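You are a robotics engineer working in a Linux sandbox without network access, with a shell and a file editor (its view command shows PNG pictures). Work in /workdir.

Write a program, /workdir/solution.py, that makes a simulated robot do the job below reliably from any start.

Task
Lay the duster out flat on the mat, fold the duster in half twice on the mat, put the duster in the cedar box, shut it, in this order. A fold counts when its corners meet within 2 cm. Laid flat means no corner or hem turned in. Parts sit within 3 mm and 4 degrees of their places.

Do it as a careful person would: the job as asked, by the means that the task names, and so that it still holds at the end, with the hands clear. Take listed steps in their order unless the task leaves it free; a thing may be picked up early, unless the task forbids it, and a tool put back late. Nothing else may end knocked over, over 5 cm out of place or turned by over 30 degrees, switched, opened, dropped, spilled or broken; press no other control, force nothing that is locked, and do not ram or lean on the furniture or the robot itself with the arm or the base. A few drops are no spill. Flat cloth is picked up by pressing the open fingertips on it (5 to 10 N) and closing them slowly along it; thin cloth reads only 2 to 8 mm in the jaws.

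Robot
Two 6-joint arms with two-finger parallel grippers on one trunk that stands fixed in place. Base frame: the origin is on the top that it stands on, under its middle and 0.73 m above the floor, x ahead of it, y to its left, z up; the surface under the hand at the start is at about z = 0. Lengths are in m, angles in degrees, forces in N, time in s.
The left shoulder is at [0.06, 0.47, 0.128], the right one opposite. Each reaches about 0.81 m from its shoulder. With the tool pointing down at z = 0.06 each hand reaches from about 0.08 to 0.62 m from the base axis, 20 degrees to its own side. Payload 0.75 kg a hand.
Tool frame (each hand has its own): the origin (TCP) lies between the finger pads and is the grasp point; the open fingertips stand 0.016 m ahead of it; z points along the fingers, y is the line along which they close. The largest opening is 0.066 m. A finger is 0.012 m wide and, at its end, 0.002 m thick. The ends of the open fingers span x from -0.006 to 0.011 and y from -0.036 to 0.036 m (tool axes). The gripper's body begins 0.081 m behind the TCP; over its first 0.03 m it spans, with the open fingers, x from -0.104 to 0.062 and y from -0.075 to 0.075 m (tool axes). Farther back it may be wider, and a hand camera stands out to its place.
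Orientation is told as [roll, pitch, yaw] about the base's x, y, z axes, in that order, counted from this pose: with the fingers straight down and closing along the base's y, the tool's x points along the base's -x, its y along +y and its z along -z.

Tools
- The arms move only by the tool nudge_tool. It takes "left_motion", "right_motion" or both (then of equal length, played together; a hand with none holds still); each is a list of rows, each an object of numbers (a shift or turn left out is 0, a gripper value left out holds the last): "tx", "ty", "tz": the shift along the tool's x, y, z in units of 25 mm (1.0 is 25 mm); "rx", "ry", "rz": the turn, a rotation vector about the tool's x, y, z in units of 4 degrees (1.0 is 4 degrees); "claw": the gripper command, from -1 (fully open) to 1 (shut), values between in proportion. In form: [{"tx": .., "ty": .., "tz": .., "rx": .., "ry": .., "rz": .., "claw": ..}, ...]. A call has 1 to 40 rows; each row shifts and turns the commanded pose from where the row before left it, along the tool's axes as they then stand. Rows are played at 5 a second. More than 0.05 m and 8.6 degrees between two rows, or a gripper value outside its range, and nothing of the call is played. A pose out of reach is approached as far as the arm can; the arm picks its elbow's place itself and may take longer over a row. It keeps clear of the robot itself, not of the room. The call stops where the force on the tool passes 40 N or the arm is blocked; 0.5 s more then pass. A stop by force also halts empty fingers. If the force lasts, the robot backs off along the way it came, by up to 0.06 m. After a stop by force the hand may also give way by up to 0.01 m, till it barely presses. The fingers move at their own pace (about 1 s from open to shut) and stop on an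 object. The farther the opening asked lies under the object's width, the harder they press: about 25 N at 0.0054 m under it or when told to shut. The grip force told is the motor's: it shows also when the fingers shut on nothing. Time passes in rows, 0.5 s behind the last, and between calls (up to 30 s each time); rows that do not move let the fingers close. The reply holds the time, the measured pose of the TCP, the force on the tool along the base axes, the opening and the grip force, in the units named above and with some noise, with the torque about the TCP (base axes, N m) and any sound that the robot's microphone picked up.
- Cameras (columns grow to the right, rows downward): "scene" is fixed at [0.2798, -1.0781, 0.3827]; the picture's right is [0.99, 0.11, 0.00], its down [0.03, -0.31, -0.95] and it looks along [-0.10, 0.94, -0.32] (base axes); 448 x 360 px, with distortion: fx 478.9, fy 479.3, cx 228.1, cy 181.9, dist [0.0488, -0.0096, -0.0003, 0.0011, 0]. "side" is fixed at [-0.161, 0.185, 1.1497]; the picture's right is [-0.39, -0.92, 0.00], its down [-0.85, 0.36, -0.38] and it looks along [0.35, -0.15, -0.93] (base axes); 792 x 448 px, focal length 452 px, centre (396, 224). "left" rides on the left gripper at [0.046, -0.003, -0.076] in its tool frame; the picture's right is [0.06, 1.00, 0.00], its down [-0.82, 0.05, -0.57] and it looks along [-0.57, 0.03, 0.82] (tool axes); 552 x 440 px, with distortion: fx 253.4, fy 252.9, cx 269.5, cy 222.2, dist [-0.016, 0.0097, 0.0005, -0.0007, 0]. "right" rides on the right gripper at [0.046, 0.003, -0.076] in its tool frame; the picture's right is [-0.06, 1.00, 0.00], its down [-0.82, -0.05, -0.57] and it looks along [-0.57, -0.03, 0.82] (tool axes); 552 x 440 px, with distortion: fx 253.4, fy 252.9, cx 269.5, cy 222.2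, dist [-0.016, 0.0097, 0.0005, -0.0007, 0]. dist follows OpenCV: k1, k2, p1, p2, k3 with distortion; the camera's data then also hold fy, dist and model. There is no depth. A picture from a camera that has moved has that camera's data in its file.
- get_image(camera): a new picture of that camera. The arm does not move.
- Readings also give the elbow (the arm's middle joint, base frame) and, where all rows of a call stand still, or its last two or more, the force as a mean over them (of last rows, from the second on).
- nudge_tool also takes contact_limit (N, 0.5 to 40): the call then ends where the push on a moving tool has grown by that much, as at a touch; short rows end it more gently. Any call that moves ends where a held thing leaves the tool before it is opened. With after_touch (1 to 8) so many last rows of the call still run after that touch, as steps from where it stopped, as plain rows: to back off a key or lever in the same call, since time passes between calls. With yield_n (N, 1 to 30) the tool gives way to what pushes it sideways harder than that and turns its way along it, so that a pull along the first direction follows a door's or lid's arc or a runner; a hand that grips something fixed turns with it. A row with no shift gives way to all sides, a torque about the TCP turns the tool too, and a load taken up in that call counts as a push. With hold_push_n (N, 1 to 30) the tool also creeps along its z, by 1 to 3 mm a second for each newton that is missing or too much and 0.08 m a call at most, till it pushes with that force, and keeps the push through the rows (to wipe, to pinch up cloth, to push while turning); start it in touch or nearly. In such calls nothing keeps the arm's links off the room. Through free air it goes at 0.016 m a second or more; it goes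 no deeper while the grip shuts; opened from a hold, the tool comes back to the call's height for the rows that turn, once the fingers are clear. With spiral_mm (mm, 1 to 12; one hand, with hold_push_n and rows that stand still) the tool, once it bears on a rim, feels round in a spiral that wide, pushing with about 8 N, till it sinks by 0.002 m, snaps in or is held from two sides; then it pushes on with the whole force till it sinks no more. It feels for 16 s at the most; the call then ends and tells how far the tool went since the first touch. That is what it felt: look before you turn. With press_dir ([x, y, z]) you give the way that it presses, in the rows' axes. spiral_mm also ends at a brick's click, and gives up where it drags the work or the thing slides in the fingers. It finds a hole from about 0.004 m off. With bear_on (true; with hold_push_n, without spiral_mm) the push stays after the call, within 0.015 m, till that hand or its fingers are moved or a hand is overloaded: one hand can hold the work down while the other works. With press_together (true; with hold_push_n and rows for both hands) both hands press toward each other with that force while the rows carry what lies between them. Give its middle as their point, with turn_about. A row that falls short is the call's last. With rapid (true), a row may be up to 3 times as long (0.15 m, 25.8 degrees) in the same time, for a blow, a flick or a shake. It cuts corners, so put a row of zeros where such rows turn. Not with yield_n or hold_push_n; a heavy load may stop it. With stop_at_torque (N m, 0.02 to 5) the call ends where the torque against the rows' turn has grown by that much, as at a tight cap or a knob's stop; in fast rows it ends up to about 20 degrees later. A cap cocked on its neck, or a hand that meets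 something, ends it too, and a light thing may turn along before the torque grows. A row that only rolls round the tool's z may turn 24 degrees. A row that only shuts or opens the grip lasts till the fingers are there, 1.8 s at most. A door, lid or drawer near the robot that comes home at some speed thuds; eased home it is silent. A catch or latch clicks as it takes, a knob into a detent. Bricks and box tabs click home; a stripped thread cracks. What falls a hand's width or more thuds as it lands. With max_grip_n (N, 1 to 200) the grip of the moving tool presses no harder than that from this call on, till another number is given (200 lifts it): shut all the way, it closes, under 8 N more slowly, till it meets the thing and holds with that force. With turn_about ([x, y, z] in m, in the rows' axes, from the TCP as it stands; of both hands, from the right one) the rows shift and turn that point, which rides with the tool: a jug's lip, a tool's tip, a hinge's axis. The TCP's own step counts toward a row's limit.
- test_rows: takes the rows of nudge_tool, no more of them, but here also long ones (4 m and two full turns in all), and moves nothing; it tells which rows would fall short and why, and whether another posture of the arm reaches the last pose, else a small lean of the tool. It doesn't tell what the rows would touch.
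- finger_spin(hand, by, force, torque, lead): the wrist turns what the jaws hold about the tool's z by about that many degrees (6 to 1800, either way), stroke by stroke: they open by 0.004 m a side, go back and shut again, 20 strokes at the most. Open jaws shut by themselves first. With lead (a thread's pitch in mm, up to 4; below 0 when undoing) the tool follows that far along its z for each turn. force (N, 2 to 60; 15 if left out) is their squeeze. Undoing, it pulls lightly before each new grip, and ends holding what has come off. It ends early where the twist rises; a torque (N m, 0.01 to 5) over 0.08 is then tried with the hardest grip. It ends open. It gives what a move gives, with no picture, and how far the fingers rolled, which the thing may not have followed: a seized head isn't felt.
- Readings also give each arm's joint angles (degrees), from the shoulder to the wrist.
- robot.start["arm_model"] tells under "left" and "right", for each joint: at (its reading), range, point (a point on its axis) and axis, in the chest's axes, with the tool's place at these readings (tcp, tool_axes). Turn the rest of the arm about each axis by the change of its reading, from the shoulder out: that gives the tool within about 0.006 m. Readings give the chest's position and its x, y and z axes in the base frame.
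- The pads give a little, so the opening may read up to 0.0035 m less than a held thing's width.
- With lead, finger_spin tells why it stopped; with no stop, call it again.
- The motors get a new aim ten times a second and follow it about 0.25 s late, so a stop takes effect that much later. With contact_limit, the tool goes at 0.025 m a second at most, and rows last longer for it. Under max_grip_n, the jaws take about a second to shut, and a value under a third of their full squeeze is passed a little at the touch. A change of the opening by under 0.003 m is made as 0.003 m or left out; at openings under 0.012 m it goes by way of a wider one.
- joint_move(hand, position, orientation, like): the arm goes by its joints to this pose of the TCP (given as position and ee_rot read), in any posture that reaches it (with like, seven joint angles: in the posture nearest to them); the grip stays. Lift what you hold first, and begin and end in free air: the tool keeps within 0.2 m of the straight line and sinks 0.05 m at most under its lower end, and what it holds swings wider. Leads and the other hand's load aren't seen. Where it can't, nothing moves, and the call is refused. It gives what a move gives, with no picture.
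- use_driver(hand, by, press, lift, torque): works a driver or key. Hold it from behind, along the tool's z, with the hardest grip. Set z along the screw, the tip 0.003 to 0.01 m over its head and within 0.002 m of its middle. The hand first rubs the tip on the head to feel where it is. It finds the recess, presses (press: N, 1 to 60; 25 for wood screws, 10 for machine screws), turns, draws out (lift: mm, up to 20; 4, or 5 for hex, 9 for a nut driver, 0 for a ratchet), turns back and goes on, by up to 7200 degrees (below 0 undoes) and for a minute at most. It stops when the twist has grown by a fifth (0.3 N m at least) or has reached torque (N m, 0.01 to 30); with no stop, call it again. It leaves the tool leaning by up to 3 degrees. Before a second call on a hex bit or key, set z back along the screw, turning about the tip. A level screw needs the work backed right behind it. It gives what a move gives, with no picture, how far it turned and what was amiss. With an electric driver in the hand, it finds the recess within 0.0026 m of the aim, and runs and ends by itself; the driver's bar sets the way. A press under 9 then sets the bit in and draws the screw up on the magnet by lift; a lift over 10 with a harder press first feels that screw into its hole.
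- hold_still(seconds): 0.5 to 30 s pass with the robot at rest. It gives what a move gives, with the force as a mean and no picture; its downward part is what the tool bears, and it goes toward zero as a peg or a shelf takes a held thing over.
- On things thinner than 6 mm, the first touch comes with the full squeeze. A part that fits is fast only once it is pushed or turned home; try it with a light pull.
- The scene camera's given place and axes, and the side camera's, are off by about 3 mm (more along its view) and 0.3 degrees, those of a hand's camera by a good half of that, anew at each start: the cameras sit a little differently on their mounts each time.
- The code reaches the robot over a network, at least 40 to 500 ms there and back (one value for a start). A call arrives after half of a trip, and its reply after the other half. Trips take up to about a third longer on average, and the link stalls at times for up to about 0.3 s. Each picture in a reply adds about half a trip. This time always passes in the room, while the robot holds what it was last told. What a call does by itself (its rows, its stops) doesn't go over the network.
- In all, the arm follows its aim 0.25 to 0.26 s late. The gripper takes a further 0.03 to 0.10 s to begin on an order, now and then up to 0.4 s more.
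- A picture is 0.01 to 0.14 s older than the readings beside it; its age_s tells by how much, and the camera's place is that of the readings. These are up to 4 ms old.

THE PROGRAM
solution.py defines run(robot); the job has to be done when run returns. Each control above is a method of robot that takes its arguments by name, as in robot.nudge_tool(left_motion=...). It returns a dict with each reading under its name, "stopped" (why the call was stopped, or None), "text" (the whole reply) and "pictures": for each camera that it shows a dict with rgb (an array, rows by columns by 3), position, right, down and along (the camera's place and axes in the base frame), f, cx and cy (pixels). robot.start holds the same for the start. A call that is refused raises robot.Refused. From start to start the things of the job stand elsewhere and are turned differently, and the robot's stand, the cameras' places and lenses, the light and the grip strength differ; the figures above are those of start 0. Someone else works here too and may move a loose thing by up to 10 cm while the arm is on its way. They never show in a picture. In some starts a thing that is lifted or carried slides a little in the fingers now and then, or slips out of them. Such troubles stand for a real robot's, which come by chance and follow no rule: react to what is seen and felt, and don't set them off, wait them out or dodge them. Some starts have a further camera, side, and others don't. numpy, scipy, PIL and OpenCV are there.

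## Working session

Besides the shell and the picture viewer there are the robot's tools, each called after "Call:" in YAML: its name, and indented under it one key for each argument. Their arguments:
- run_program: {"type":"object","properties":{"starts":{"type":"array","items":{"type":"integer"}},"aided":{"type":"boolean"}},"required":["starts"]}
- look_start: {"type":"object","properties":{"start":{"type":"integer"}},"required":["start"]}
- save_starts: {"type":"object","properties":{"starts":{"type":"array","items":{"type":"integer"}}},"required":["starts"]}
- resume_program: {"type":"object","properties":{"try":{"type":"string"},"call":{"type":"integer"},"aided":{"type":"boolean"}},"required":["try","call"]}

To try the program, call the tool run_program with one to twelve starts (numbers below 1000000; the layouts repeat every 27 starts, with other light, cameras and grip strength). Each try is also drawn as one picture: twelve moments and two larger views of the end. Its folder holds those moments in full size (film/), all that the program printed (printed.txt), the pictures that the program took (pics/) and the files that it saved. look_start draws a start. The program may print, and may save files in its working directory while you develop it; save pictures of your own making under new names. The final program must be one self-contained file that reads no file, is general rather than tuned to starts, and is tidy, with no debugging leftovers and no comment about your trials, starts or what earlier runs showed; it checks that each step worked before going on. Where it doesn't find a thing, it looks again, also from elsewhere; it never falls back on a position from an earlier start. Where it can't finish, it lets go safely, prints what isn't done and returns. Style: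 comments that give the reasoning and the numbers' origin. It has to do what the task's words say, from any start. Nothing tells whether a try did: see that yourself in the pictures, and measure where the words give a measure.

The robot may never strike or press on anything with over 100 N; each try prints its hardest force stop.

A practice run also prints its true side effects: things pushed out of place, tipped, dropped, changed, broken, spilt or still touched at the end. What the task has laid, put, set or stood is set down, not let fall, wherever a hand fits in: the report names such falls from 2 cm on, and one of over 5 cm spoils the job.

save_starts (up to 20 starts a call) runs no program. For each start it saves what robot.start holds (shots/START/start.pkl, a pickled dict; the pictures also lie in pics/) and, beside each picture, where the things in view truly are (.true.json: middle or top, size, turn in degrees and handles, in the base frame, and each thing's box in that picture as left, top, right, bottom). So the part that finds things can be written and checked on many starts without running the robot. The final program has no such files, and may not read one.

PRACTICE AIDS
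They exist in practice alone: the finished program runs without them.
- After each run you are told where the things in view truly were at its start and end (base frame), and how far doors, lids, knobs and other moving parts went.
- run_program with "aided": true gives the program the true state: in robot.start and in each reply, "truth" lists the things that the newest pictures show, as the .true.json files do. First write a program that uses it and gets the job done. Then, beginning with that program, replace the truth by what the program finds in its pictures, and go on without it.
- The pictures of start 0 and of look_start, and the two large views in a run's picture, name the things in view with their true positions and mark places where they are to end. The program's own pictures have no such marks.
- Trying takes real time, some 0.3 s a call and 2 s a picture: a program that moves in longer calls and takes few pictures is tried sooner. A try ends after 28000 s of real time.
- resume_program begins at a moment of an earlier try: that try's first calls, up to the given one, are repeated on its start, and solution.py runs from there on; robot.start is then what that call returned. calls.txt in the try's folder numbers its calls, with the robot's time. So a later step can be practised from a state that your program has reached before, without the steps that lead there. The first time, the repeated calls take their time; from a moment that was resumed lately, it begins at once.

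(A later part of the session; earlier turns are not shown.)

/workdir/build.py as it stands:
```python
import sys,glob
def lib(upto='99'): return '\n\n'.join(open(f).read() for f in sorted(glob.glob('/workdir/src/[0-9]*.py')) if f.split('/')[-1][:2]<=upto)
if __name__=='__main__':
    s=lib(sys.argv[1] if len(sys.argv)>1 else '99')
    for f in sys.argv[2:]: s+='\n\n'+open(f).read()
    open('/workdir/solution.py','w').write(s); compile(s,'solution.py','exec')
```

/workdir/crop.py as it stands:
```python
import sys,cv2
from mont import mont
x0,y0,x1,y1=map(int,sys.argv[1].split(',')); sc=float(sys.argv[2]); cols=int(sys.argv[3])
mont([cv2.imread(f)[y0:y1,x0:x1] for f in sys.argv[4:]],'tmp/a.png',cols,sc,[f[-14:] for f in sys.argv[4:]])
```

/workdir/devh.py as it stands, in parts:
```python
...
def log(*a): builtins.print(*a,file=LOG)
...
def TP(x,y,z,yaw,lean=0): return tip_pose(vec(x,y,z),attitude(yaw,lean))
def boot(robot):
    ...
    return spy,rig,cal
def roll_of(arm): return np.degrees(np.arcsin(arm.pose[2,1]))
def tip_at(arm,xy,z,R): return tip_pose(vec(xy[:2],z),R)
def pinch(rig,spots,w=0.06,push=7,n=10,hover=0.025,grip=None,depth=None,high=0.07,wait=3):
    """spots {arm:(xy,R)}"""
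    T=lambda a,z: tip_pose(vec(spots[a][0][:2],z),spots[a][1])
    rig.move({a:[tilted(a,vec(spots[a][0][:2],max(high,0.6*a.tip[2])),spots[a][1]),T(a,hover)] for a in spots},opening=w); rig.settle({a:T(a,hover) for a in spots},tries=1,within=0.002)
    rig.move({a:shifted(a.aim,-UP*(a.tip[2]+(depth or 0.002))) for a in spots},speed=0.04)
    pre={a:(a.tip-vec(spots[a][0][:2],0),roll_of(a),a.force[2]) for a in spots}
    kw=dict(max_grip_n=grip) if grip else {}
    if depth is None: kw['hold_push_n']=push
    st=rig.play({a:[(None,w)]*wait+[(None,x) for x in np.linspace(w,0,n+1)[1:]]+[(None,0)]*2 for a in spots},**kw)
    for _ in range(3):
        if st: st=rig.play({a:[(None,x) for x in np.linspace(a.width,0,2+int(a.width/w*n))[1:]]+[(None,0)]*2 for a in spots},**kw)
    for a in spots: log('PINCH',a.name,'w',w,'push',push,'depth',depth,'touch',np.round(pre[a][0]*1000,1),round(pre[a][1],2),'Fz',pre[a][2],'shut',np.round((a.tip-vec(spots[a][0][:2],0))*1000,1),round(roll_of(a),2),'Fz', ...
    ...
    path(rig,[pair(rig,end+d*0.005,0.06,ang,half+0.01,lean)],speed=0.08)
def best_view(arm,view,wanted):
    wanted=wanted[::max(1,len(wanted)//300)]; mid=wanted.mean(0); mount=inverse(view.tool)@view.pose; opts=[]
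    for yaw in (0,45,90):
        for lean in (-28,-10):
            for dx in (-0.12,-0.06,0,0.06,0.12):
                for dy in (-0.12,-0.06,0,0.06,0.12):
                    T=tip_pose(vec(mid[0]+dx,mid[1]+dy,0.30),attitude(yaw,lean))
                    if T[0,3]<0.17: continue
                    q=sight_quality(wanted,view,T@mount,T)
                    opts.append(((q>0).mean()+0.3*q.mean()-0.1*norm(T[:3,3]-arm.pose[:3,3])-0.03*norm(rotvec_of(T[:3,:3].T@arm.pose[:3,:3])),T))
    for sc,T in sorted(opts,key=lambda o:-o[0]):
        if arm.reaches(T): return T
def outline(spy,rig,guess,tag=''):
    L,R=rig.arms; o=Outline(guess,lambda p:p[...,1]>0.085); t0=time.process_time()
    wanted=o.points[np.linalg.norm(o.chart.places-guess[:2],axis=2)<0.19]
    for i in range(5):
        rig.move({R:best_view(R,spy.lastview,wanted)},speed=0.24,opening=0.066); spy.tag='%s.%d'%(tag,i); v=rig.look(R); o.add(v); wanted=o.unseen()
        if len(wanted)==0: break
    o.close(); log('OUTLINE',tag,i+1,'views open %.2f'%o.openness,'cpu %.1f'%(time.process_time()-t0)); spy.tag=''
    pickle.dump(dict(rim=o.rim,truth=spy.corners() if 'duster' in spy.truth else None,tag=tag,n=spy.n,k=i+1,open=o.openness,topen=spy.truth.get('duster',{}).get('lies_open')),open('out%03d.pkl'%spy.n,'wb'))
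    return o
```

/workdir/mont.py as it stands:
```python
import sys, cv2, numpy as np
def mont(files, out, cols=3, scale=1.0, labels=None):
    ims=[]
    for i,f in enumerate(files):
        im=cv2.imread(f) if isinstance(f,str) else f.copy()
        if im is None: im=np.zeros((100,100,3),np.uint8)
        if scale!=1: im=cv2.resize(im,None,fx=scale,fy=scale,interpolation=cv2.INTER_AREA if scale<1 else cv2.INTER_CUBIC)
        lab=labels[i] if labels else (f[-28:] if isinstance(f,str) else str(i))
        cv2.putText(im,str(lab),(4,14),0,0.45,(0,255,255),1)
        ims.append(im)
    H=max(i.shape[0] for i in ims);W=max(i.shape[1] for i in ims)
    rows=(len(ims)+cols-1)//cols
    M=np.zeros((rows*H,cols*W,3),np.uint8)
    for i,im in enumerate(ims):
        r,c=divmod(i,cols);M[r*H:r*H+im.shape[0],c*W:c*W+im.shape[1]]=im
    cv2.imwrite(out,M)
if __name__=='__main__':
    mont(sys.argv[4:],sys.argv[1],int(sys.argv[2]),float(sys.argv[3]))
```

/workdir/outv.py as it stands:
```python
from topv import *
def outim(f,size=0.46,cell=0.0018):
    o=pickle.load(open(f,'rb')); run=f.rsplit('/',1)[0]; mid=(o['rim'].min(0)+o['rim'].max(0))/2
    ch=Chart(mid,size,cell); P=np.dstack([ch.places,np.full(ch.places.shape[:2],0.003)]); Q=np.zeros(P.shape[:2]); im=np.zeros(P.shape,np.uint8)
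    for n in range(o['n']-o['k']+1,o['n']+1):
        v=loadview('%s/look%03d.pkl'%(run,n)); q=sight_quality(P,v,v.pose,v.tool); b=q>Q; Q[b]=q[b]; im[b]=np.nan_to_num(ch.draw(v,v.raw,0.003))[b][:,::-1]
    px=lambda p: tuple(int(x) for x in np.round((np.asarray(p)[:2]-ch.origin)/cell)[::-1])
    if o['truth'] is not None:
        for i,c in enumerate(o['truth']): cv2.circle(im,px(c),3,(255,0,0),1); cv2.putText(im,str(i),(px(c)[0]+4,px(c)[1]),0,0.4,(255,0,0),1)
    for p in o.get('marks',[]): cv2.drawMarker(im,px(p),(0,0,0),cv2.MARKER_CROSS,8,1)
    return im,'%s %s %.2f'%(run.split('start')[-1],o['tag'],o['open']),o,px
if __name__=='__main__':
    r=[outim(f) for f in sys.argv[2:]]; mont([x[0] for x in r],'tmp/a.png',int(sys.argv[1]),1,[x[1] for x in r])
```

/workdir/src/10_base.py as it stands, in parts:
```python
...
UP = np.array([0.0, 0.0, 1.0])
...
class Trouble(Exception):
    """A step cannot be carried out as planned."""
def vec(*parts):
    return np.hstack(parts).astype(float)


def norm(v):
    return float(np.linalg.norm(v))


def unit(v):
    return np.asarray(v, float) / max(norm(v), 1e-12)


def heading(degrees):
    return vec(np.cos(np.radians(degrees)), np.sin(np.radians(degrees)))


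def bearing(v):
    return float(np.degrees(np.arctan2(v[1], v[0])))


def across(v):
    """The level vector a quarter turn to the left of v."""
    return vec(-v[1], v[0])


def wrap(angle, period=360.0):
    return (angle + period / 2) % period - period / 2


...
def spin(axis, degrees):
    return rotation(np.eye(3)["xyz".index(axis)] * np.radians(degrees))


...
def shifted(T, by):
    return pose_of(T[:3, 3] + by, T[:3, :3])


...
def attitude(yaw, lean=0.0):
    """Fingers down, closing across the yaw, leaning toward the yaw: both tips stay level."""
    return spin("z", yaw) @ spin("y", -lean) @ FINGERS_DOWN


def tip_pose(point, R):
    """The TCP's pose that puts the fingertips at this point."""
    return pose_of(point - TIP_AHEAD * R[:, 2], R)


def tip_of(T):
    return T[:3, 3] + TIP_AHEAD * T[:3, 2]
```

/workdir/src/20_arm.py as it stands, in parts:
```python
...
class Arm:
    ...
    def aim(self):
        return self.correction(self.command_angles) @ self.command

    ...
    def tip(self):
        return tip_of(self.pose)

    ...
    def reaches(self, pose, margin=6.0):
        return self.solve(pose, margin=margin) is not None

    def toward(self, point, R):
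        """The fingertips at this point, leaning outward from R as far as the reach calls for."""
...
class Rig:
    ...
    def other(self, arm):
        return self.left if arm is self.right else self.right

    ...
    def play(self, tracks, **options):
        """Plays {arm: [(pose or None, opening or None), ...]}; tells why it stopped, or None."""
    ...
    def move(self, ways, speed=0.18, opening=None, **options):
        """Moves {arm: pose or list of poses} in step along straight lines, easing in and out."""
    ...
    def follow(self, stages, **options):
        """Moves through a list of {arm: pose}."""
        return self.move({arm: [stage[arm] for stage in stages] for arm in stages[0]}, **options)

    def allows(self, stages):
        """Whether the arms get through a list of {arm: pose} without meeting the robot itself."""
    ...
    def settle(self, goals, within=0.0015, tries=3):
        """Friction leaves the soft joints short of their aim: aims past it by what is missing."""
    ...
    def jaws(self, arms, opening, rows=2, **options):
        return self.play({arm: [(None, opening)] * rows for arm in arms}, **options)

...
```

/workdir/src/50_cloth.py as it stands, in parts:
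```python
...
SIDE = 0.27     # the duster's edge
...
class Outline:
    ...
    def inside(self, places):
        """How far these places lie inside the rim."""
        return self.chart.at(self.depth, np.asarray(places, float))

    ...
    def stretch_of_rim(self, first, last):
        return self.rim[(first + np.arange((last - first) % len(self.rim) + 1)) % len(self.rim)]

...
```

View /workdir/tmp/a.png

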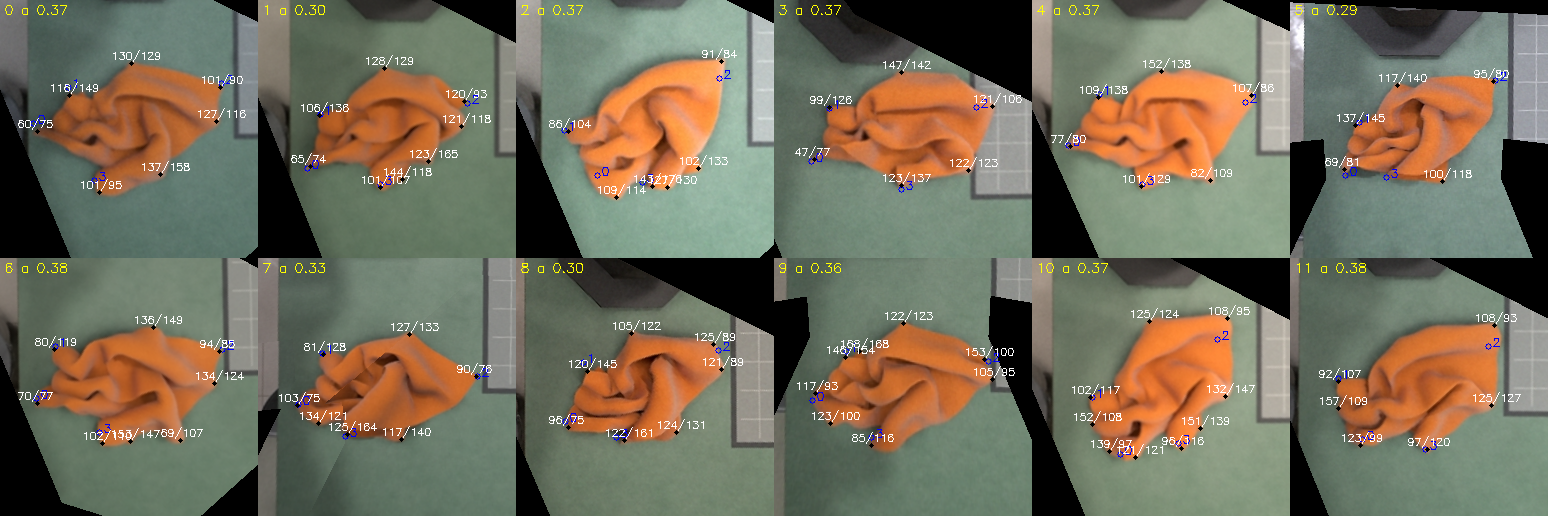

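```bash
cd /workdir && cat > src/60_hands.py <<'E'
# ---------------------------------------------------------------- handling cloth

class Grip:
    """Where and how a hand pinches; 'slide' is the way it moves to keep one finger on its spot."""

    def __init__(self, spot, R, slide=(0.0, 0.0)):
        self.spot, self.R, self.slide = vec(spot), R, vec(slide)

    def pose(self, height):
        return tip_pose(vec(self.spot, height), self.R)

    def touch_height(self):
        """A leaning finger lands on a corner 8 mm from its middle; the cloth is 1 mm thick."""
        return 0.001 + 0.008 * np.sqrt(1 - self.R[2, 2] ** 2)


def grips_at(arm, spot, closing, slide=(0.0, 0.0)):
    """The ways to pinch here along this direction, with the easiest first."""
    facing = bearing(spot - arm.shoulder[:2])
    yaws = sorted((bearing(closing) + 90, bearing(closing) - 90), key=lambda yaw: abs(wrap(yaw - facing)))
    for yaw in yaws:
        for lean in (0, 10, -10, 20, -20, 30, -30, 38):
            grip = Grip(spot, attitude(yaw, lean), slide)
            if arm.reaches(grip.pose(0.0)) and arm.reaches(grip.pose(0.03)):
                yield grip
                break


def hold(arms, rows):
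    return {arm: [(None, None)] * rows for arm in arms}


def approach(grips):
    """The stages that bring the hands to just over their spots."""
    return [{arm: arm.toward(vec(grip.spot, 0.09), grip.R) for arm, grip in grips.items()},
            {arm: grip.pose(0.03) for arm, grip in grips.items()}]


def touch_down(rig, grips, opening, push):
    """Sets the fingertips on their spots with this force.

    The joints' friction shows in the force, so it is counted from what it reads on the way down.
    """
    stages = approach(grips)
    if rig.follow(stages, speed=0.22, opening=opening):
        raise Trouble("the way to the duster is blocked")
    rig.settle(stages[-1], within=0.002, tries=1)

    def sink(shifts, shares):
        rig.play({arm: [(shifted(arm.aim, shift * share), None) for share in shares] + [(None, None)] * 3
                  for arm, shift in shifts.items()})

    sink({arm: UP * (0.014 - arm.tip[2]) for arm in grips}, (0.4, 0.8, 1.0))
    idle = {arm: arm.force[2] for arm in grips}
    sink({arm: vec(0.8 * (grip.spot - arm.tip[:2]), grip.touch_height() - 0.001 - arm.tip[2])
          for arm, grip in grips.items()}, (0.6, 1.0))
    for _ in range(6):
        missing = {arm: push - arm.force[2] + idle[arm] for arm in grips}
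        if max(missing.values()) < 1.5:
            break
        # The arm gives about 1 mm for 3 N.
        sink({arm: -UP * min(lack / 3000, 0.002) for arm, lack in missing.items() if lack >= 1.5}, (1.0,))


def pinch(rig, grips, bite):
    """Presses the open fingertips on the cloth and closes them slowly; True if all hands hold."""
    touch_down(rig, grips, bite, push=6.0)
    aims = {arm: arm.aim for arm in grips}
    # The pleat giving way between the fingers can end a call early, so it may take several.
    for _ in range(5):
        now = min(bite, max(arm.width for arm in grips))
        openings = vec(np.linspace(now, 0, 2 + int(now / 0.005))[1:], 0, 0)
        closed = (bite - np.maximum(openings - 0.003, 0.003)) / 2
        if not rig.play({arm: [(shifted(aims[arm], vec(grip.slide, 0) * way), opening)
                               for way, opening in zip(closed, openings)] for arm, grip in grips.items()}):
            break
    return holding(grips)


def holding(arms):
    """Empty jaws read 0 and a pleat of one layer about 2 mm."""
    return all(0.0008 < arm.width < 0.02 for arm in arms)


def rise(rig, arms, height=0.09):
    low = [arm for arm in arms if arm.tip[2] < height - 0.01]
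    if low:
        rig.move({arm: arm.toward(vec(tip_of(arm.aim)[:2], height), arm.aim[:3, :3]) for arm in low}, speed=0.15)


def let_go(rig, arms, opening=0.04):
    """Sets down what the hands may hold, opens them and lifts them clear."""
    high = [arm for arm in arms if arm.tip[2] > 0.03 and holding([arm])]
    if high:
        rig.move({arm: arm.toward(vec(tip_of(arm.aim)[:2], 0.015), arm.aim[:3, :3]) for arm in high})
    rig.jaws(arms, opening, rows=4)
    rise(rig, arms)


def smooth_and_let_go(rig, grips, bite):
    """Opens the fingers while they press lightly, which irons the pleat out again."""
    rig.move({arm: shifted(arm.aim, UP * (0.002 - arm.tip[2])) for arm in grips}, speed=0.04)
    openings = vec(0, 0, np.linspace(0.006, bite, 6), bite)
    rig.play({arm: [(shifted(arm.aim, -vec(grip.slide, 0) * opening / 2), opening) for opening in openings]
              for arm, grip in grips.items()}, hold_push_n=3.5)
    rise(rig, grips)


def carried(grips, middle, height, turn=0.0, lean=None):
    """The hands' poses with their pinches moved as one to this middle, and turned about it."""
    before = np.mean([grip.spot for grip in grips.values()], axis=0)
    R = spin("z", turn)
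    return {arm: arm.toward(vec(middle + R[:2, :2] @ (grip.spot - before), height),
                            R @ (grip.R if lean is None else attitude(bearing(grip.R[:, 1]) - 90, lean)))
            for arm, grip in grips.items()}
E
cat > src/70_flat.py <<'E'
# ---------------------------------------------------------------- laying the duster out

class Lay:
    """A plan: pinch, lift until the cloth hangs free, then lower it along a line so that it trails."""

    def __init__(self, grips, bite, hang, start, end, turn, lean=None):
        self.grips, self.bite, self.end = grips, bite, end
        self.turned = {arm: Grip(grip.spot, grip.R, spin("z", turn)[:2, :2] @ grip.slide)
                       for arm, grip in grips.items()}
        here = np.mean([grip.spot for grip in grips.values()], axis=0)
        top = hang + 0.025
        self.up = [carried(grips, here, 0.05)]
        self.up += [carried(grips, here + (start - here) * share, 0.05 + (top - 0.05) * min(1, 1.5 * share),
                            turn * share, lean if share > 0.5 else None) for share in (0.2, 0.4, 0.6, 0.8, 1.0)]
        # The way is longer than the drop.  What is to spare drags the hem just after it has
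        # touched, so that it points backward before the rest comes down on it.
        spare = max(0.0, norm(end - start) - top)
        heights = vec(top - 0.03, top - 0.06, np.linspace(top - 0.06, 0.035, 4)[1:], 0.012)
        ways = top - heights + spare * vec(0.2, 0.7, 0.8, 0.9, 1.0, 1.0)
        self.down = [carried(grips, start + (end - start) * way / ways[-1], height, turn, lean)
                     for way, height in zip(ways, heights)]

    def stages(self):
        return approach(self.grips) + [{arm: grip.pose(0.005) for arm, grip in self.grips.items()}] + self.up + self.down

    def carry(self, rig, speed):
        """True if the cloth stayed in all hands until it lay."""
        if not pinch(rig, self.grips, self.bite):
            return False
        if rig.follow(self.up, speed=0.16) or not holding(self.grips):
            return False
        rig.play(hold(self.grips, 3))       # the swing dies down
        if rig.follow(self.down[:-1], speed=speed, **({"rapid": True} if speed > 0.24 else {})):
            return False
        return not rig.follow(self.down[-1:], speed=0.1) and holding(self.grips)


def corner_spot(outline, index, inset, aside=0.0):
    """A spot this far inside a corner of the rim, and the direction that leads in."""
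    corner = outline.rim[index]
    near = outline.chart.places[outline.mask]
    inward = unit(near[np.linalg.norm(near - corner, axis=1) < 0.07].mean(0) - corner)
    return corner + inset * inward + aside * across(inward), inward


def lays_by_a_corner(rig, outline, place):
    """One hand hangs the cloth by a corner: the corner across from it then trails."""
    angles = outline.angles(0.07)
    corners = sorted(outline.corners(), key=lambda i: angles[i] + 300 * norm(outline.rim[i] - place))
    for index in corners:
        spot, inward = corner_spot(outline, index, 0.042)
        for arm in sorted(rig.arms, key=lambda arm: norm(spot - arm.shoulder[:2])):
            way = vec(0, -np.sign(arm.shoulder[1]))
            line = place + vec(0.04, 0)
            turn = wrap(bearing(way) - bearing(-inward))
            for grip in grips_at(arm, spot, across(inward)):
                yield lambda: Lay({arm: grip}, 0.056, 0.35, line - 0.29 * way, line + 0.14 * way, turn)


def two_handed(rig, ends, place, hang, bite, trailing=None):
    """Plans for two pinches given as (spot, closing, slide); 'trailing' points into the cloth."""
    options = []
    for left, right in (ends, ends[::-1]):
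        turn = wrap(90 - bearing(left[0] - right[0]))
        outward = trailing is None or heading(bearing(trailing) + turn)[0] < 0
        if abs(turn) < 115:
            options.append((abs(turn) + 60 * outward, left, right, turn, outward))
    for _, left, right, turn, outward in sorted(options, key=lambda option: option[0]):
        start, end = (place + vec(x, 0) for x in ((-0.10, 0.20) if outward else (0.24, 0.011 - SIDE / 2)))
        for left_grip in grips_at(rig.left, *left):
            for right_grip in grips_at(rig.right, *right):
                yield lambda: Lay({rig.left: left_grip, rig.right: right_grip}, bite, hang, start, end, turn, 0)


def lays_by_a_hem(rig, outline, place, first, last):
    """Both hands take a hem by its ends and close along it."""
    run = outline.stretch_of_rim(first, last)
    along = unit(run[-1] - run[0])
    bite, ends = 0.044, []
    for points, way in ((run, along), (run[::-1], -along)):
        # Both fingertips have to land on the cloth, also where the corner is pointed.
        for steps in range(14, 32):
            closing = unit(points[steps + 11] - points[steps - 11])
            spot = points[steps] + 0.012 * across(closing) * np.sign(way @ along)
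            if outline.inside([spot + closing * bite / 2, spot - closing * bite / 2]).min() > 0.0055:
                break
        ends.append((spot, closing, way))
    return two_handed(rig, ends, place, 0.245, bite, across(along))


def lays_by_both_ends(rig, outline, place):
    """Both hands take the points farthest apart, which leaves the two other corners hanging.

    One pinch sits beside the line between them, so that those corners do not cover each other.
    """
    gaps = np.linalg.norm(outline.rim[:, None] - outline.rim, axis=2)
    tips = sorted(np.unravel_index(gaps.argmax(), gaps.shape), key=lambda i: outline.angles(0.05)[i])
    along = unit(outline.rim[tips[1]] - outline.rim[tips[0]])
    narrow = corner_spot(outline, tips[0], 0.04)[0]
    for aside in (0.028, -0.028, 0.018, -0.018, 0.0):
        broad = corner_spot(outline, tips[1], 0.035 + abs(aside), aside)[0]
        if outline.inside([broad + across(along) * side for side in (0.022, -0.022)]).min() > 0.004:
            break
    ends = [(spot, across(along), (0, 0)) for spot in (narrow, broad)]
    return two_handed(rig, ends, place, 0.225, 0.05)


def first_feasible(rig, plans):
    for make in plans:
        try:
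            plan = make()
        except Trouble:
            continue
        if rig.allows(plan.stages()):
            return plan
    return None
E
python3 - <<'P'
s=open('/workdir/devh.py').read()
i=s.index('def roll_of'); j=s.index('def best_view')
head=s[:i]+'''def roll_of(arm): return np.degrees(np.arcsin(arm.pose[2,1]))
def shot(spy,cam='scene',tag=''):
    spy.tag=tag; spy.get_image(camera=cam); spy.tag=''
def gaps(spy):
    c=spy.corners(); d=lambda i,j: np.round((c[i]-c[j])*1000).tolist()
    log('GAPS 0-1',d(0,1),'3-2',d(3,2),'0-3',d(0,3),'1-2',d(1,2),'top',spy.truth['duster']['top_z'])
def run(robot):
    import traceback
    try: main(robot)
    except Exception: log('CRASH',traceback.format_exc())
def mark(spy,pts):
    f='out%03d.pkl'%spy.lastout; o=pickle.load(open(f,'rb')); o['marks']=pts; pickle.dump(o,open(f,'wb'))
'''
open('/workdir/old_devh.py','w').write(s)
t=s[j:].replace("""                    T=tip_pose(vec(mid[0]+dx,mid[1]+dy,0.30),attitude(yaw,lean))
                    if T[0,3]<0.17: continue
""","""                  for z in (0.22,0.30):
                    T=tip_pose(vec(mid[0]+dx,mid[1]+dy,z),attitude(yaw,lean))
                    if T[0,3]<0.17: continue
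""").replace("for lean in (-28,-10)","for lean in (-28,-10,10)").replace("    return o\n","    spy.lastout=spy.n\n    return o\n")
open('/workdir/devh.py','w').write(head+t)
P
cat > exp.py <<'E'
def main(robot):
    spy,rig,cal=boot(robot); L,R=rig.left,rig.right
    spy.lastview=cal.sights[0][0]; place=cal.mat[:2,3]+[0.06,0]
    guess=vec(0.3,-0.45); last=None
    for rnd in range(5):
        o=outline(spy,rig,guess,'%d%s'%(rnd,last or '')); plan=None
        hems=o.hems(); log('HEMS',[(round(d,1),int(norm(o.rim[a]-o.rim[b])*1000)) for d,a,b in hems[:4]])
        if o.openness>0.95: break
        if rnd and last!='corner':
            for d,a,b in hems:
                if d<4: plan=first_feasible(rig,lays_by_a_hem(rig,o,place,a,b)); kind='hem'
                if plan: break
        if plan is None and rnd and last!='ends': plan=first_feasible(rig,lays_by_both_ends(rig,o,place)); kind='ends'
        if plan is None: plan=first_feasible(rig,lays_by_a_corner(rig,o,place)); kind='corner'
        mark(spy,[g.spot for g in plan.grips.values()])
        ok=plan.carry(rig,0.4 if kind=='hem' else 0.22); log('ACT',kind,ok,[a.width for a in plan.grips],'call',spy.calls)
        if ok and kind=='hem': smooth_and_let_go(rig,plan.turned,plan.bite)
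        else: let_go(rig,list(plan.grips))
        last=kind if ok else None
        guess=place if ok else o.middle
        rig.move({L:TP(0.25,0.25,0.2,-60,0),R:R.toward(vec(0.27,-0.27,0.2),attitude(45,0))},speed=0.24,opening=0.066)
    else: outline(spy,rig,guess,'%d%s'%(5,last or ''))
E
python3 build.py 70 devh.py exp.py
```

```text
(no output)
```

Call:
run_program:
  starts: [0,1,2,3,4,5]
  aided: true

```text
start 0: the program ran to its end; ended at 176 s after 83 calls; force stops 0; side effects: duster is still touched; picture: runs/030_start0/film.png
truly, at the start (base frame, m): duster middle [0.336, -0.489, 0.015], its own corners [[0.339, -0.611, 0.025], [0.289, -0.561, 0.018], [0.284, -0.347, 0.003], [0.419, -0.525, 0.023]], 36% lying open; mat top [0.158, -0.131, 0.0], turned 90.0 degrees; duster box top [0.288, 0.204, 0.017], turned -180.0 degrees; cedar lid middle [0.04, 0.225, 0.027], turned -79.0 degrees; cedar box middle [0.288, 0.204, 0.035], turned -90.0 degrees; cedar box job board middle [0.183, 0.204, 0.006], turned -90.0 degrees
truly, at the end (base frame, m): duster middle [0.218, -0.145, 0.004], its own corners [[0.355, -0.282, 0.001], [0.332, -0.013, 0.001], [0.089, -0.027, 0.021], [0.076, -0.268, 0.001]], 88% lying open; mat top [0.158, -0.131, 0.0], turned 90.0 degrees; duster box top [0.288, 0.204, 0.017], turned -180.0 degrees; cedar lid middle [0.04, 0.225, 0.027], turned -79.0 degrees; cedar box middle [0.288, 0.204, 0.035], turned -90.0 degrees; cedar box job board middle [0.183, 0.204, 0.006], turned -90.0 degrees

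start 1: the program ran to its end; ended at 204 s after 99 calls; force stops 0; side effects: none; picture: runs/030_start1/film.png
truly, at the start (base frame, m): duster middle [0.312, -0.491, 0.015], its own corners [[0.369, -0.597, 0.02], [0.293, -0.578, 0.011], [0.278, -0.372, 0.007], [0.392, -0.494, 0.021]], 30% lying open; mat top [0.158, -0.131, 0.0], turned 90.0 degrees; duster box top [0.288, 0.204, 0.017], turned -180.0 degrees; cedar lid middle [0.063, 0.204, 0.027], turned -90.0 degrees; cedar box middle [0.288, 0.204, 0.035], turned -90.0 degrees; cedar box job board middle [0.183, 0.204, 0.006], turned -90.0 degrees
truly, at the end (base frame, m): duster middle [0.198, -0.122, 0.003], its own corners [[0.355, -0.232, 0.007], [0.081, -0.274, 0.004], [0.058, -0.018, 0.005], [0.287, 0.012, 0.015]], 92% lying open; mat top [0.158, -0.131, 0.0], turned 90.0 degrees; duster box top [0.288, 0.204, 0.017], turned -180.0 degrees; cedar lid middle [0.063, 0.204, 0.027], turned -90.0 degrees; cedar box middle [0.288, 0.204, 0.035], turned -90.0 degrees; cedar box job board middle [0.183, 0.204, 0.006], turned -90.0 degrees

start 2: the program ran to its end; ended at 206 s after 98 calls; force stops 0; side effects: duster is still touched; picture: runs/030_start2/film.png
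truly, at the start (base frame, m): duster middle [0.329, -0.473, 0.015], its own corners [[0.402, -0.538, 0.001], [0.339, -0.585, 0.001], [0.266, -0.367, 0.001], [0.412, -0.475, 0.01]], 36% lying open; mat top [0.158, -0.131, 0.0], turned 90.0 degrees; duster box top [0.288, 0.204, 0.017], turned -180.0 degrees; cedar lid middle [0.063, 0.204, 0.027], turned -90.0 degrees; cedar box middle [0.288, 0.204, 0.035], turned -90.0 degrees; cedar box job board middle [0.183, 0.204, 0.006], turned -90.0 degrees
truly, at the end (base frame, m): duster middle [0.193, -0.11, 0.002], its own corners [[0.345, -0.223, 0.001], [0.079, -0.266, 0.001], [0.045, -0.013, 0.015], [0.271, 0.002, 0.001]], 94% lying open; mat top [0.158, -0.131, 0.0], turned 90.0 degrees; duster box top [0.288, 0.204, 0.017], turned -180.0 degrees; cedar lid middle [0.063, 0.204, 0.027], turned -90.0 degrees; cedar box middle [0.288, 0.204, 0.035], turned -90.0 degrees; cedar box job board middle [0.183, 0.204, 0.006], turned -90.0 degrees

start 3: the program ran to its end; ended at 210 s after 108 calls; force stops 0; side effects: none; picture: runs/030_start3/film.png
truly, at the start (base frame, m): duster middle [0.256, -0.436, 0.015], its own corners [[0.297, -0.559, 0.019], [0.223, -0.532, 0.011], [0.224, -0.326, 0.001], [0.337, -0.433, 0.005]], 37% lying open; mat top [0.158, -0.131, 0.0], turned 90.0 degrees; duster box top [0.288, 0.204, 0.017], turned -180.0 degrees; cedar lid middle [0.058, 0.235, 0.027], turned 170.0 degrees; cedar box middle [0.288, 0.204, 0.035], turned -90.0 degrees; cedar box job board middle [0.183, 0.204, 0.006], turned -90.0 degrees
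truly, at the end (base frame, m): duster middle [0.21, -0.122, 0.002], its own corners [[0.07, -0.261, 0.001], [0.094, 0.0, 0.001], [0.34, 0.017, 0.004], [0.347, -0.256, 0.001]], 99% lying open; mat top [0.158, -0.131, 0.0], turned 90.0 degrees; duster box top [0.288, 0.204, 0.017], turned -180.0 degrees; cedar lid middle [0.058, 0.235, 0.027], turned 170.0 degrees; cedar box middle [0.288, 0.204, 0.035], turned -90.0 degrees; cedar box job board middle [0.183, 0.204, 0.006], turned -90.0 degrees

start 4: the program ran to its end; ended at 269 s after 113 calls; force stops 0; side effects: none; picture: runs/030_start4/film.png
truly, at the start (base frame, m): duster middle [0.315, -0.477, 0.016], its own corners [[0.343, -0.598, 0.016], [0.271, -0.555, 0.014], [0.281, -0.35, 0.001], [0.397, -0.494, 0.014]], 36% lying open; mat top [0.158, -0.131, 0.0], turned 90.0 degrees; duster box top [0.288, 0.204, 0.017], turned -180.0 degrees; cedar lid middle [0.063, 0.204, 0.027], turned -90.0 degrees; cedar box middle [0.288, 0.204, 0.035], turned -90.0 degrees; cedar box job board middle [0.183, 0.204, 0.006], turned -90.0 degrees
truly, at the end (base frame, m): duster middle [0.173, -0.164, 0.006], its own corners [[0.339, -0.242, 0.002], [0.187, -0.216, 0.004], [0.016, -0.069, 0.007], [0.108, -0.244, 0.002]], 59% lying open; mat top [0.158, -0.131, 0.0], turned 90.0 degrees; duster box top [0.288, 0.204, 0.017], turned -180.0 degrees; cedar lid middle [0.063, 0.204, 0.027], turned -90.0 degrees; cedar box middle [0.288, 0.204, 0.035], turned -90.0 degrees; cedar box job board middle [0.183, 0.204, 0.006], turned -90.0 degrees

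start 5: the program ran to its end; ended at 263 s after 122 calls; force stops 0; side effects: none; picture: runs/030_start5/film.png
truly, at the start (base frame, m): duster middle [0.269, -0.467, 0.017], its own corners [[0.33, -0.558, 0.006], [0.255, -0.539, 0.025], [0.195, -0.348, 0.003], [0.332, -0.5, 0.007]], 30% lying open; mat top [0.158, -0.131, 0.0], turned 90.0 degrees; duster box top [0.288, 0.204, 0.017], turned -180.0 degrees; cedar lid middle [0.063, 0.204, 0.027], turned -90.0 degrees; cedar box middle [0.288, 0.204, 0.035], turned -90.0 degrees; cedar box job board middle [0.183, 0.204, 0.006], turned -90.0 degrees
truly, at the end (base frame, m): duster middle [0.154, -0.146, 0.006], its own corners [[0.321, -0.234, 0.005], [0.08, -0.192, 0.003], [0.13, -0.002, 0.011], [0.076, -0.263, 0.001]], 48% lying open; mat top [0.158, -0.131, 0.0], turned 90.0 degrees; duster box top [0.288, 0.204, 0.017], turned -180.0 degrees; cedar lid middle [0.063, 0.204, 0.027], turned -90.0 degrees; cedar box middle [0.288, 0.204, 0.035], turned -90.0 degrees; cedar box job board middle [0.183, 0.204, 0.006], turned -90.0 degrees
```

```bash
cd /workdir; cat > rep.sh <<'E'
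#!/bin/bash
# rep.sh RUN cols : log digest + outline sheet
for d in $(ls -d runs/$1_start* | sort -V); do echo ${d#*_start}: $(grep -E "^ACT|^HEMS|^NOTE|^GAPS" $d/log.txt | cut -c1-90 | sed 's/np.float64//g'); grep -A12 CRASH $d/log.txt | tail -4; done
python3 - $1 ${2:-6} <<'P'
import sys
from outv import *
cols=int(sys.argv[2]); ims=[];labs=[]
for d in sorted(glob.glob('runs/%s_start*'%sys.argv[1]),key=lambda d:int(d.split('start')[-1])):
    fs=sorted(glob.glob(d+'/out*.pkl'))
    r=[outim(f,0.47,0.47*cols/1590) for f in fs]
    ims+=[x[0] for x in r]; labs+=[x[1] for x in r]
    while len(ims)%cols: ims.append(ims[-1]*0); labs.append('')
mont(ims,'tmp/a.png',cols,1,labs)
P
E
chmod +x rep.sh; ./rep.sh 030 6
```

```text
0: HEMS [(5.6, 194), (6.0, 211), (6.9, 162)] ACT corner True [0.0029] call 33 HEMS [(4.2, 248), (4.8, 229), (5.5, 182)] ACT ends True [0.0018, 0.0026] call 51 HEMS [(1.1, 269), (3.6, 235)] ACT hem True [0.0016, 0.0029] call 69 HEMS [(0.8, 273), (1.8, 265), (2.4, 246), (3.6, 242)]
  File "solution.py", line 767, in pinch
    if not rig.play({arm: [(shifted(aims[arm], vec(grip.slide, 0) * way), opening)
           ~~~~~~~~^^^^^^^^^^^^^^^^^^^^^^^^^^^^^^^^^^^^^^^^^^^^^^^^^^^^^^^^^^^^^^^
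                           for way, opening in zip(closed, openings)] for arm, grip in grips.items()}):
1: HEMS [(7.5, 169)] ACT corner True [0.0026] call 34 HEMS [(2.8, 247), (3.8, 246), (4.4, 220), (6.3, 184)] ACT ends True [0.003, 0.0027] call 51 HEMS [(2.5, 259), (2.6, 256)] ACT hem True [0.0022, 0.0023] call 69 HEMS [(1.3, 274), (2.9, 253), (4.2, 222), (5.1, 202)] ACT hem True [0.002, 0.003] call 91 HEMS [(1.0, 273), (1.9, 253), (2.0, 253), (2.4, 270)]
2: HEMS [(3.6, 236), (6.0, 191)] ACT corner True [0.0023] call 33 HEMS [(3.5, 225), (5.6, 176)] ACT ends True [0.0029, 0.0029] call 52 HEMS [(3.2, 229), (3.8, 226)] ACT hem True [0.0017, 0.0029] call 70 HEMS [(2.0, 253), (2.4, 244), (3.6, 270), (4.7, 186)] ACT hem True [0.002, 0.0017] call 90 HEMS [(0.7, 263), (0.9, 260), (4.3, 271), (4.3, 208)]
3: HEMS [(5.7, 219)] ACT corner True [0.002] call 34 HEMS [(4.5, 219), (5.2, 212), (5.7, 263), (6.1, 174)] ACT ends True [0.0024, 0.002] call 53 HEMS [(3.1, 228), (3.7, 242), (4.5, 252)] ACT hem True [0.0024, 0.0024] call 71 HEMS [(1.0, 270), (2.8, 228), (3.4, 206), (4.2, 266)] ACT hem True [0.0016, 0.0028] call 98 HEMS [(0.9, 271), (1.1, 268), (2.7, 236), (2.8, 273)]
4: HEMS [] ACT corner True [0.002] call 34 HEMS [] ACT ends True [0.0099, 0.002] call 52 HEMS [(1.6, 271), (3.5, 228), (3.8, 221)] ACT hem True [0.0031, 0.0037] call 71 HEMS [(0.8, 272), (2.8, 256), (4.1, 254)] ACT hem True [0.0031, 0.0024] call 91 HEMS [(0.9, 271), (1.7, 269), (3.9, 282)] ACT hem False [0.0, 0.0024] call 107
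    ~~~~~~~~^^^^^^^^^^^^^^^^^^^^^^^^^^^^^^^^^^^^^^^^^^^^^^^^^^^^^^^^^^^^^^^
  File "solution.py", line 272, in move
    steps = [inverse(way[leg]) @ way[leg + 1] for way in ways.values()]
             ~~~~~~~~~~~~~~~~~~^~~~~~~~~~~~~~
5: HEMS [(6.5, 201)] ACT corner True [0.0026] call 34 HEMS [(2.8, 216), (3.1, 241)] ACT ends True [0.0019, 0.0022] call 53 HEMS [(1.4, 273), (2.4, 247), (3.9, 211)] ACT hem True [0.0022, 0.0024] call 71 HEMS [(1.8, 260), (2.1, 256)] ACT hem True [0.0026, 0.0024] call 92 HEMS [(1.3, 260), (1.5, 253), (1.8, 263)] ACT hem True [0.0031, 0.0029] call 114
```

View /workdir/tmp/a.png

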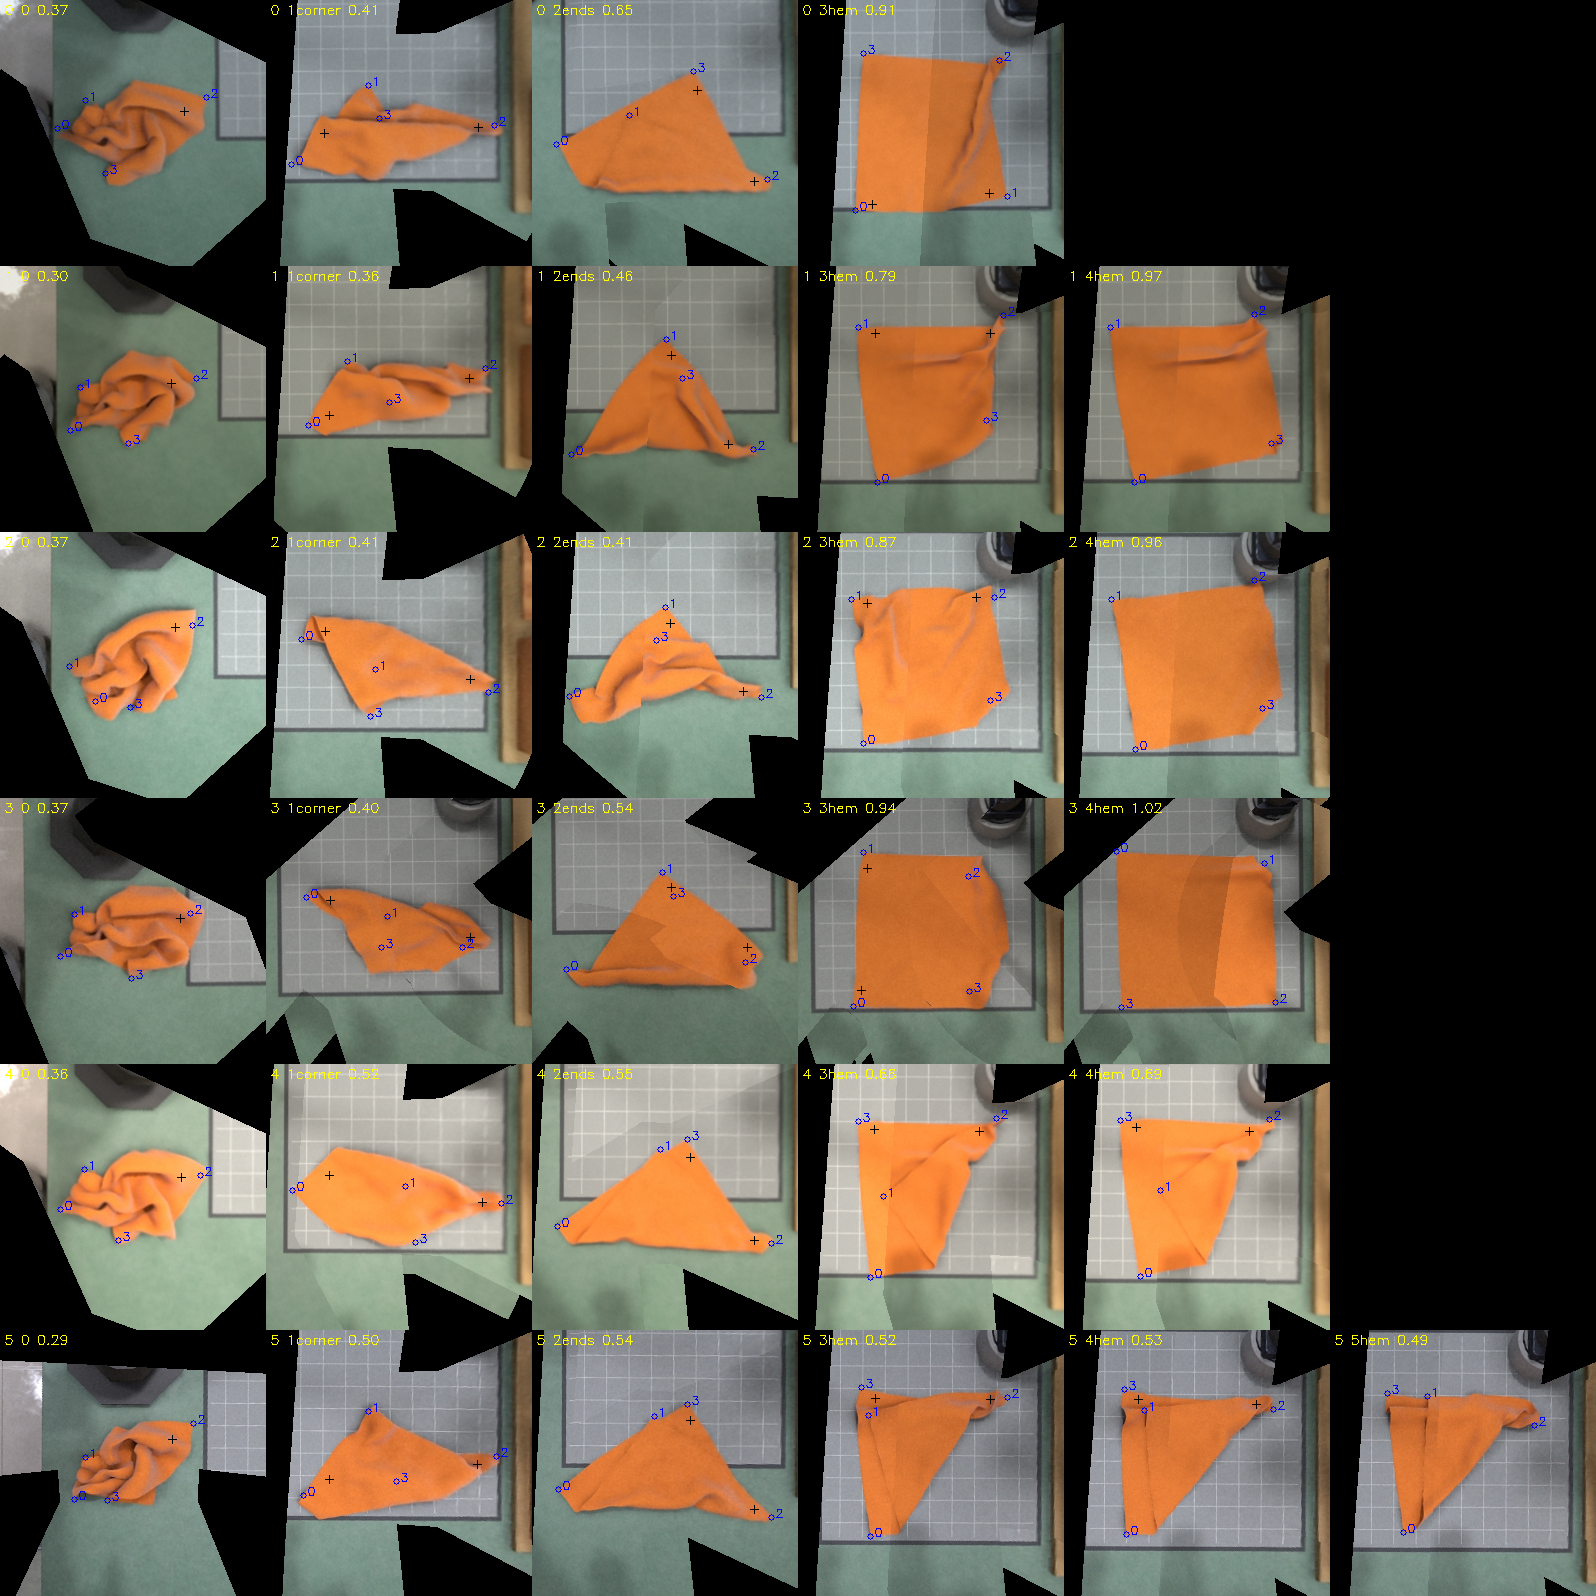

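```bash
cd /workdir && for s in 0 2 4; do tail -2 runs/030_start$s/log.txt | head -1| cut -c1-200; done; sed -n '/ACT hem/,$p' runs/030_start2/log.txt | grep -E "^ #|ACT|OUT" | cut -c1-190 | sed -n '1,30p'; python3 crop.py 60,60,330,260 1.45 4 $(ls runs/030_start2/film/* | tail -8 | head -8) 2>&1 | tail -1; ls runs/030_start2/film
```

```text
<run_path>.Trouble: the left arm does not reach [ 0.319 -0.071  0.019]
OUTLINE 4hem 2 views open 0.96 cpu 0.6
ValueError: matmul: Input operand 1 does not have enough dimensions (has 0, gufunc core with signature (n?,k),(k,m?)->(n?,m?) requires 1)
ACT hem True [0.0017, 0.0029] call 70
 #71 t149.7 l 4 [0.1013, -0.0368, 0.026] [1.4, 0.1, 31.4] F [0.1, 0.9, 2.3] w 0.0017 33.1   
 #71 t149.7 r 4 [0.0979, -0.2186, 0.0184] [0.5, 0.8, 177.6] F [0.5, 2.7, 5.9] w 0.0029 5.4   
 #72 t152.2 l 9 [0.0971, -0.0208, 0.0198] [0.3, 0.6, 31.0] F [0.8, -13.4, 7.9] w 0.0444 0.6 {'hold_push_n': 3.5}  
 #72 t152.2 r 9 [0.0975, -0.2351, 0.0166] [-0.3, 1.1, 177.9] F [2.3, 9.7, 8.2] w 0.0435 0.0 {'hold_push_n': 3.5}  
 #73 t153.8 l 5 [0.0992, -0.0142, 0.0897] [2.9, -0.6, 31.2] F [-0.2, -3.1, -6.2] w 0.0441 0.1   
 #73 t153.8 r 5 [0.0979, -0.2444, 0.0957] [1.7, 1.0, 177.6] F [-0.7, 0.8, -8.1] w 0.0441 0.2   
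 #74 t158.2 l 19 [0.2475, 0.2547, 0.2139] [-1.4, 2.4, -57.3] F [5.6, -8.2, 2.9] w 0.0661 0.1   
 #74 t158.2 r 19 [0.2678, -0.28, 0.2086] [-1.0, 2.4, 50.1] F [-6.5, -6.6, -6.3] w 0.0661 0.1   
 #75 t160.7 r 8 [0.2234, -0.271, 0.3047] [0.6, -6.8, 93.8] F [0.1, 0.3, -7.7] w 0.0661 0.1   
 #76 look 15 right 3hem.0 ([[0.341, -0.251, 0.004], [0.085, -0.273, 0.001], [0.081, -0.02, 0.001], [0.263, -0.026, 0.001]], 0.86, 0.021)
 #77 t162.6 r 5 [0.1792, -0.1307, 0.306] [-0.4, -6.9, 94.4] F [-4.1, -10.0, -8.5] w 0.0661 0.0   
 #78 look 16 right 3hem.1 ([[0.341, -0.251, 0.004], [0.085, -0.273, 0.001], [0.081, -0.02, 0.001], [0.263, -0.026, 0.001]], 0.86, 0.021)
OUTLINE 3hem 2 views open 0.87 cpu 0.6
 #80 t167.9 l 18 [0.0912, -0.0382, 0.0472] [-2.7, -0.5, -166.4] F [0.6, -0.9, 4.3] w 0.0441 0.1   
 #80 t167.9 r 18 [0.0956, -0.2497, 0.0454] [-1.9, -0.5, 5.5] F [1.0, 2.0, 5.9] w 0.0441 0.0   
 #81 t168.9 l 2 [0.0873, -0.0397, 0.0452] [-2.4, -0.6, -167.4] F [0.0, 11.5, 1.8] w 0.0441 0.1   
 #81 t168.9 r 2 [0.0944, -0.2487, 0.0439] [-1.7, -0.2, 5.5] F [-1.1, -3.4, 2.6] w 0.0441 0.0   
 #82 t170.7 l 6 [0.0874, -0.0437, 0.0362] [-1.8, -0.7, -167.4] F [0.33, -0.81, 4.27] w 0.0441 0.0   
 #82 t170.7 r 6 [0.0953, -0.2462, 0.0327] [-1.2, -0.3, 5.5] F [0.71, 1.14, 5.31] w 0.0441 0.0   
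 #83 t172.2 l 5 [0.0872, -0.0443, 0.0221] [-1.3, -0.8, -167.4] F [0.9, -2.15, 7.04] w 0.0438 0.1   
 #83 t172.2 r 5 [0.0943, -0.2466, 0.0175] [-1.2, -0.3, 5.5] F [1.02, 1.38, 5.24] w 0.0441 0.1   
 #84 t173.6 l 4 [0.0872, -0.0444, 0.0219] [-1.3, -0.8, -167.4] F [0.49, -2.27, 8.71] w 0.0438 0.0   
 #84 t173.6 r 4 [0.0945, -0.2463, 0.0163] [-1.2, -0.3, 5.5] F [0.25, -0.28, 9.88] w 0.0441 0.5   
 #85 t175.0 l 4 [0.0872, -0.0446, 0.0218] [-1.3, -0.8, -167.4] F [0.38, -1.53, 9.92] w 0.0441 0.1   
 #86 t182.6 l 11 [0.0874, -0.0632, 0.0232] [-1.1, -1.0, -167.6] F [-0.59, 13.37, 9.83] w 0.0072 17.5   
 #86 t182.6 r 11 [0.0934, -0.2281, 0.016] [-1.1, -0.3, 5.5] F [0.26, -7.85, 15.08] w 0.0052 5.2   
 #87 t187.0 l 18 [0.4528, -0.017, 0.2735] [32.0, 16.0, -166.1] F [-12.8, 14.3, -8.0] w 0.002 33.6   
 #87 t187.0 r 18 [0.4593, -0.231, 0.2761] [-2.4, 1.5, 1.9] F [-16.8, -10.1, -12.0] w 0.002 32.8   
 #88 t188.2 l 3 [0.453, -0.0172, 0.2738] [32.1, 16.0, -166.0] F [-12.75, 14.82, -7.96] w 0.002 33.2   
00_0s.png
01_14s.png
02_37s.png
03_49s.png
04_69s.png
05_90s.png
06_103s.png
07_123s.png
08_139s.png
09_158s.png
10_193s.png
11_206s.png
```

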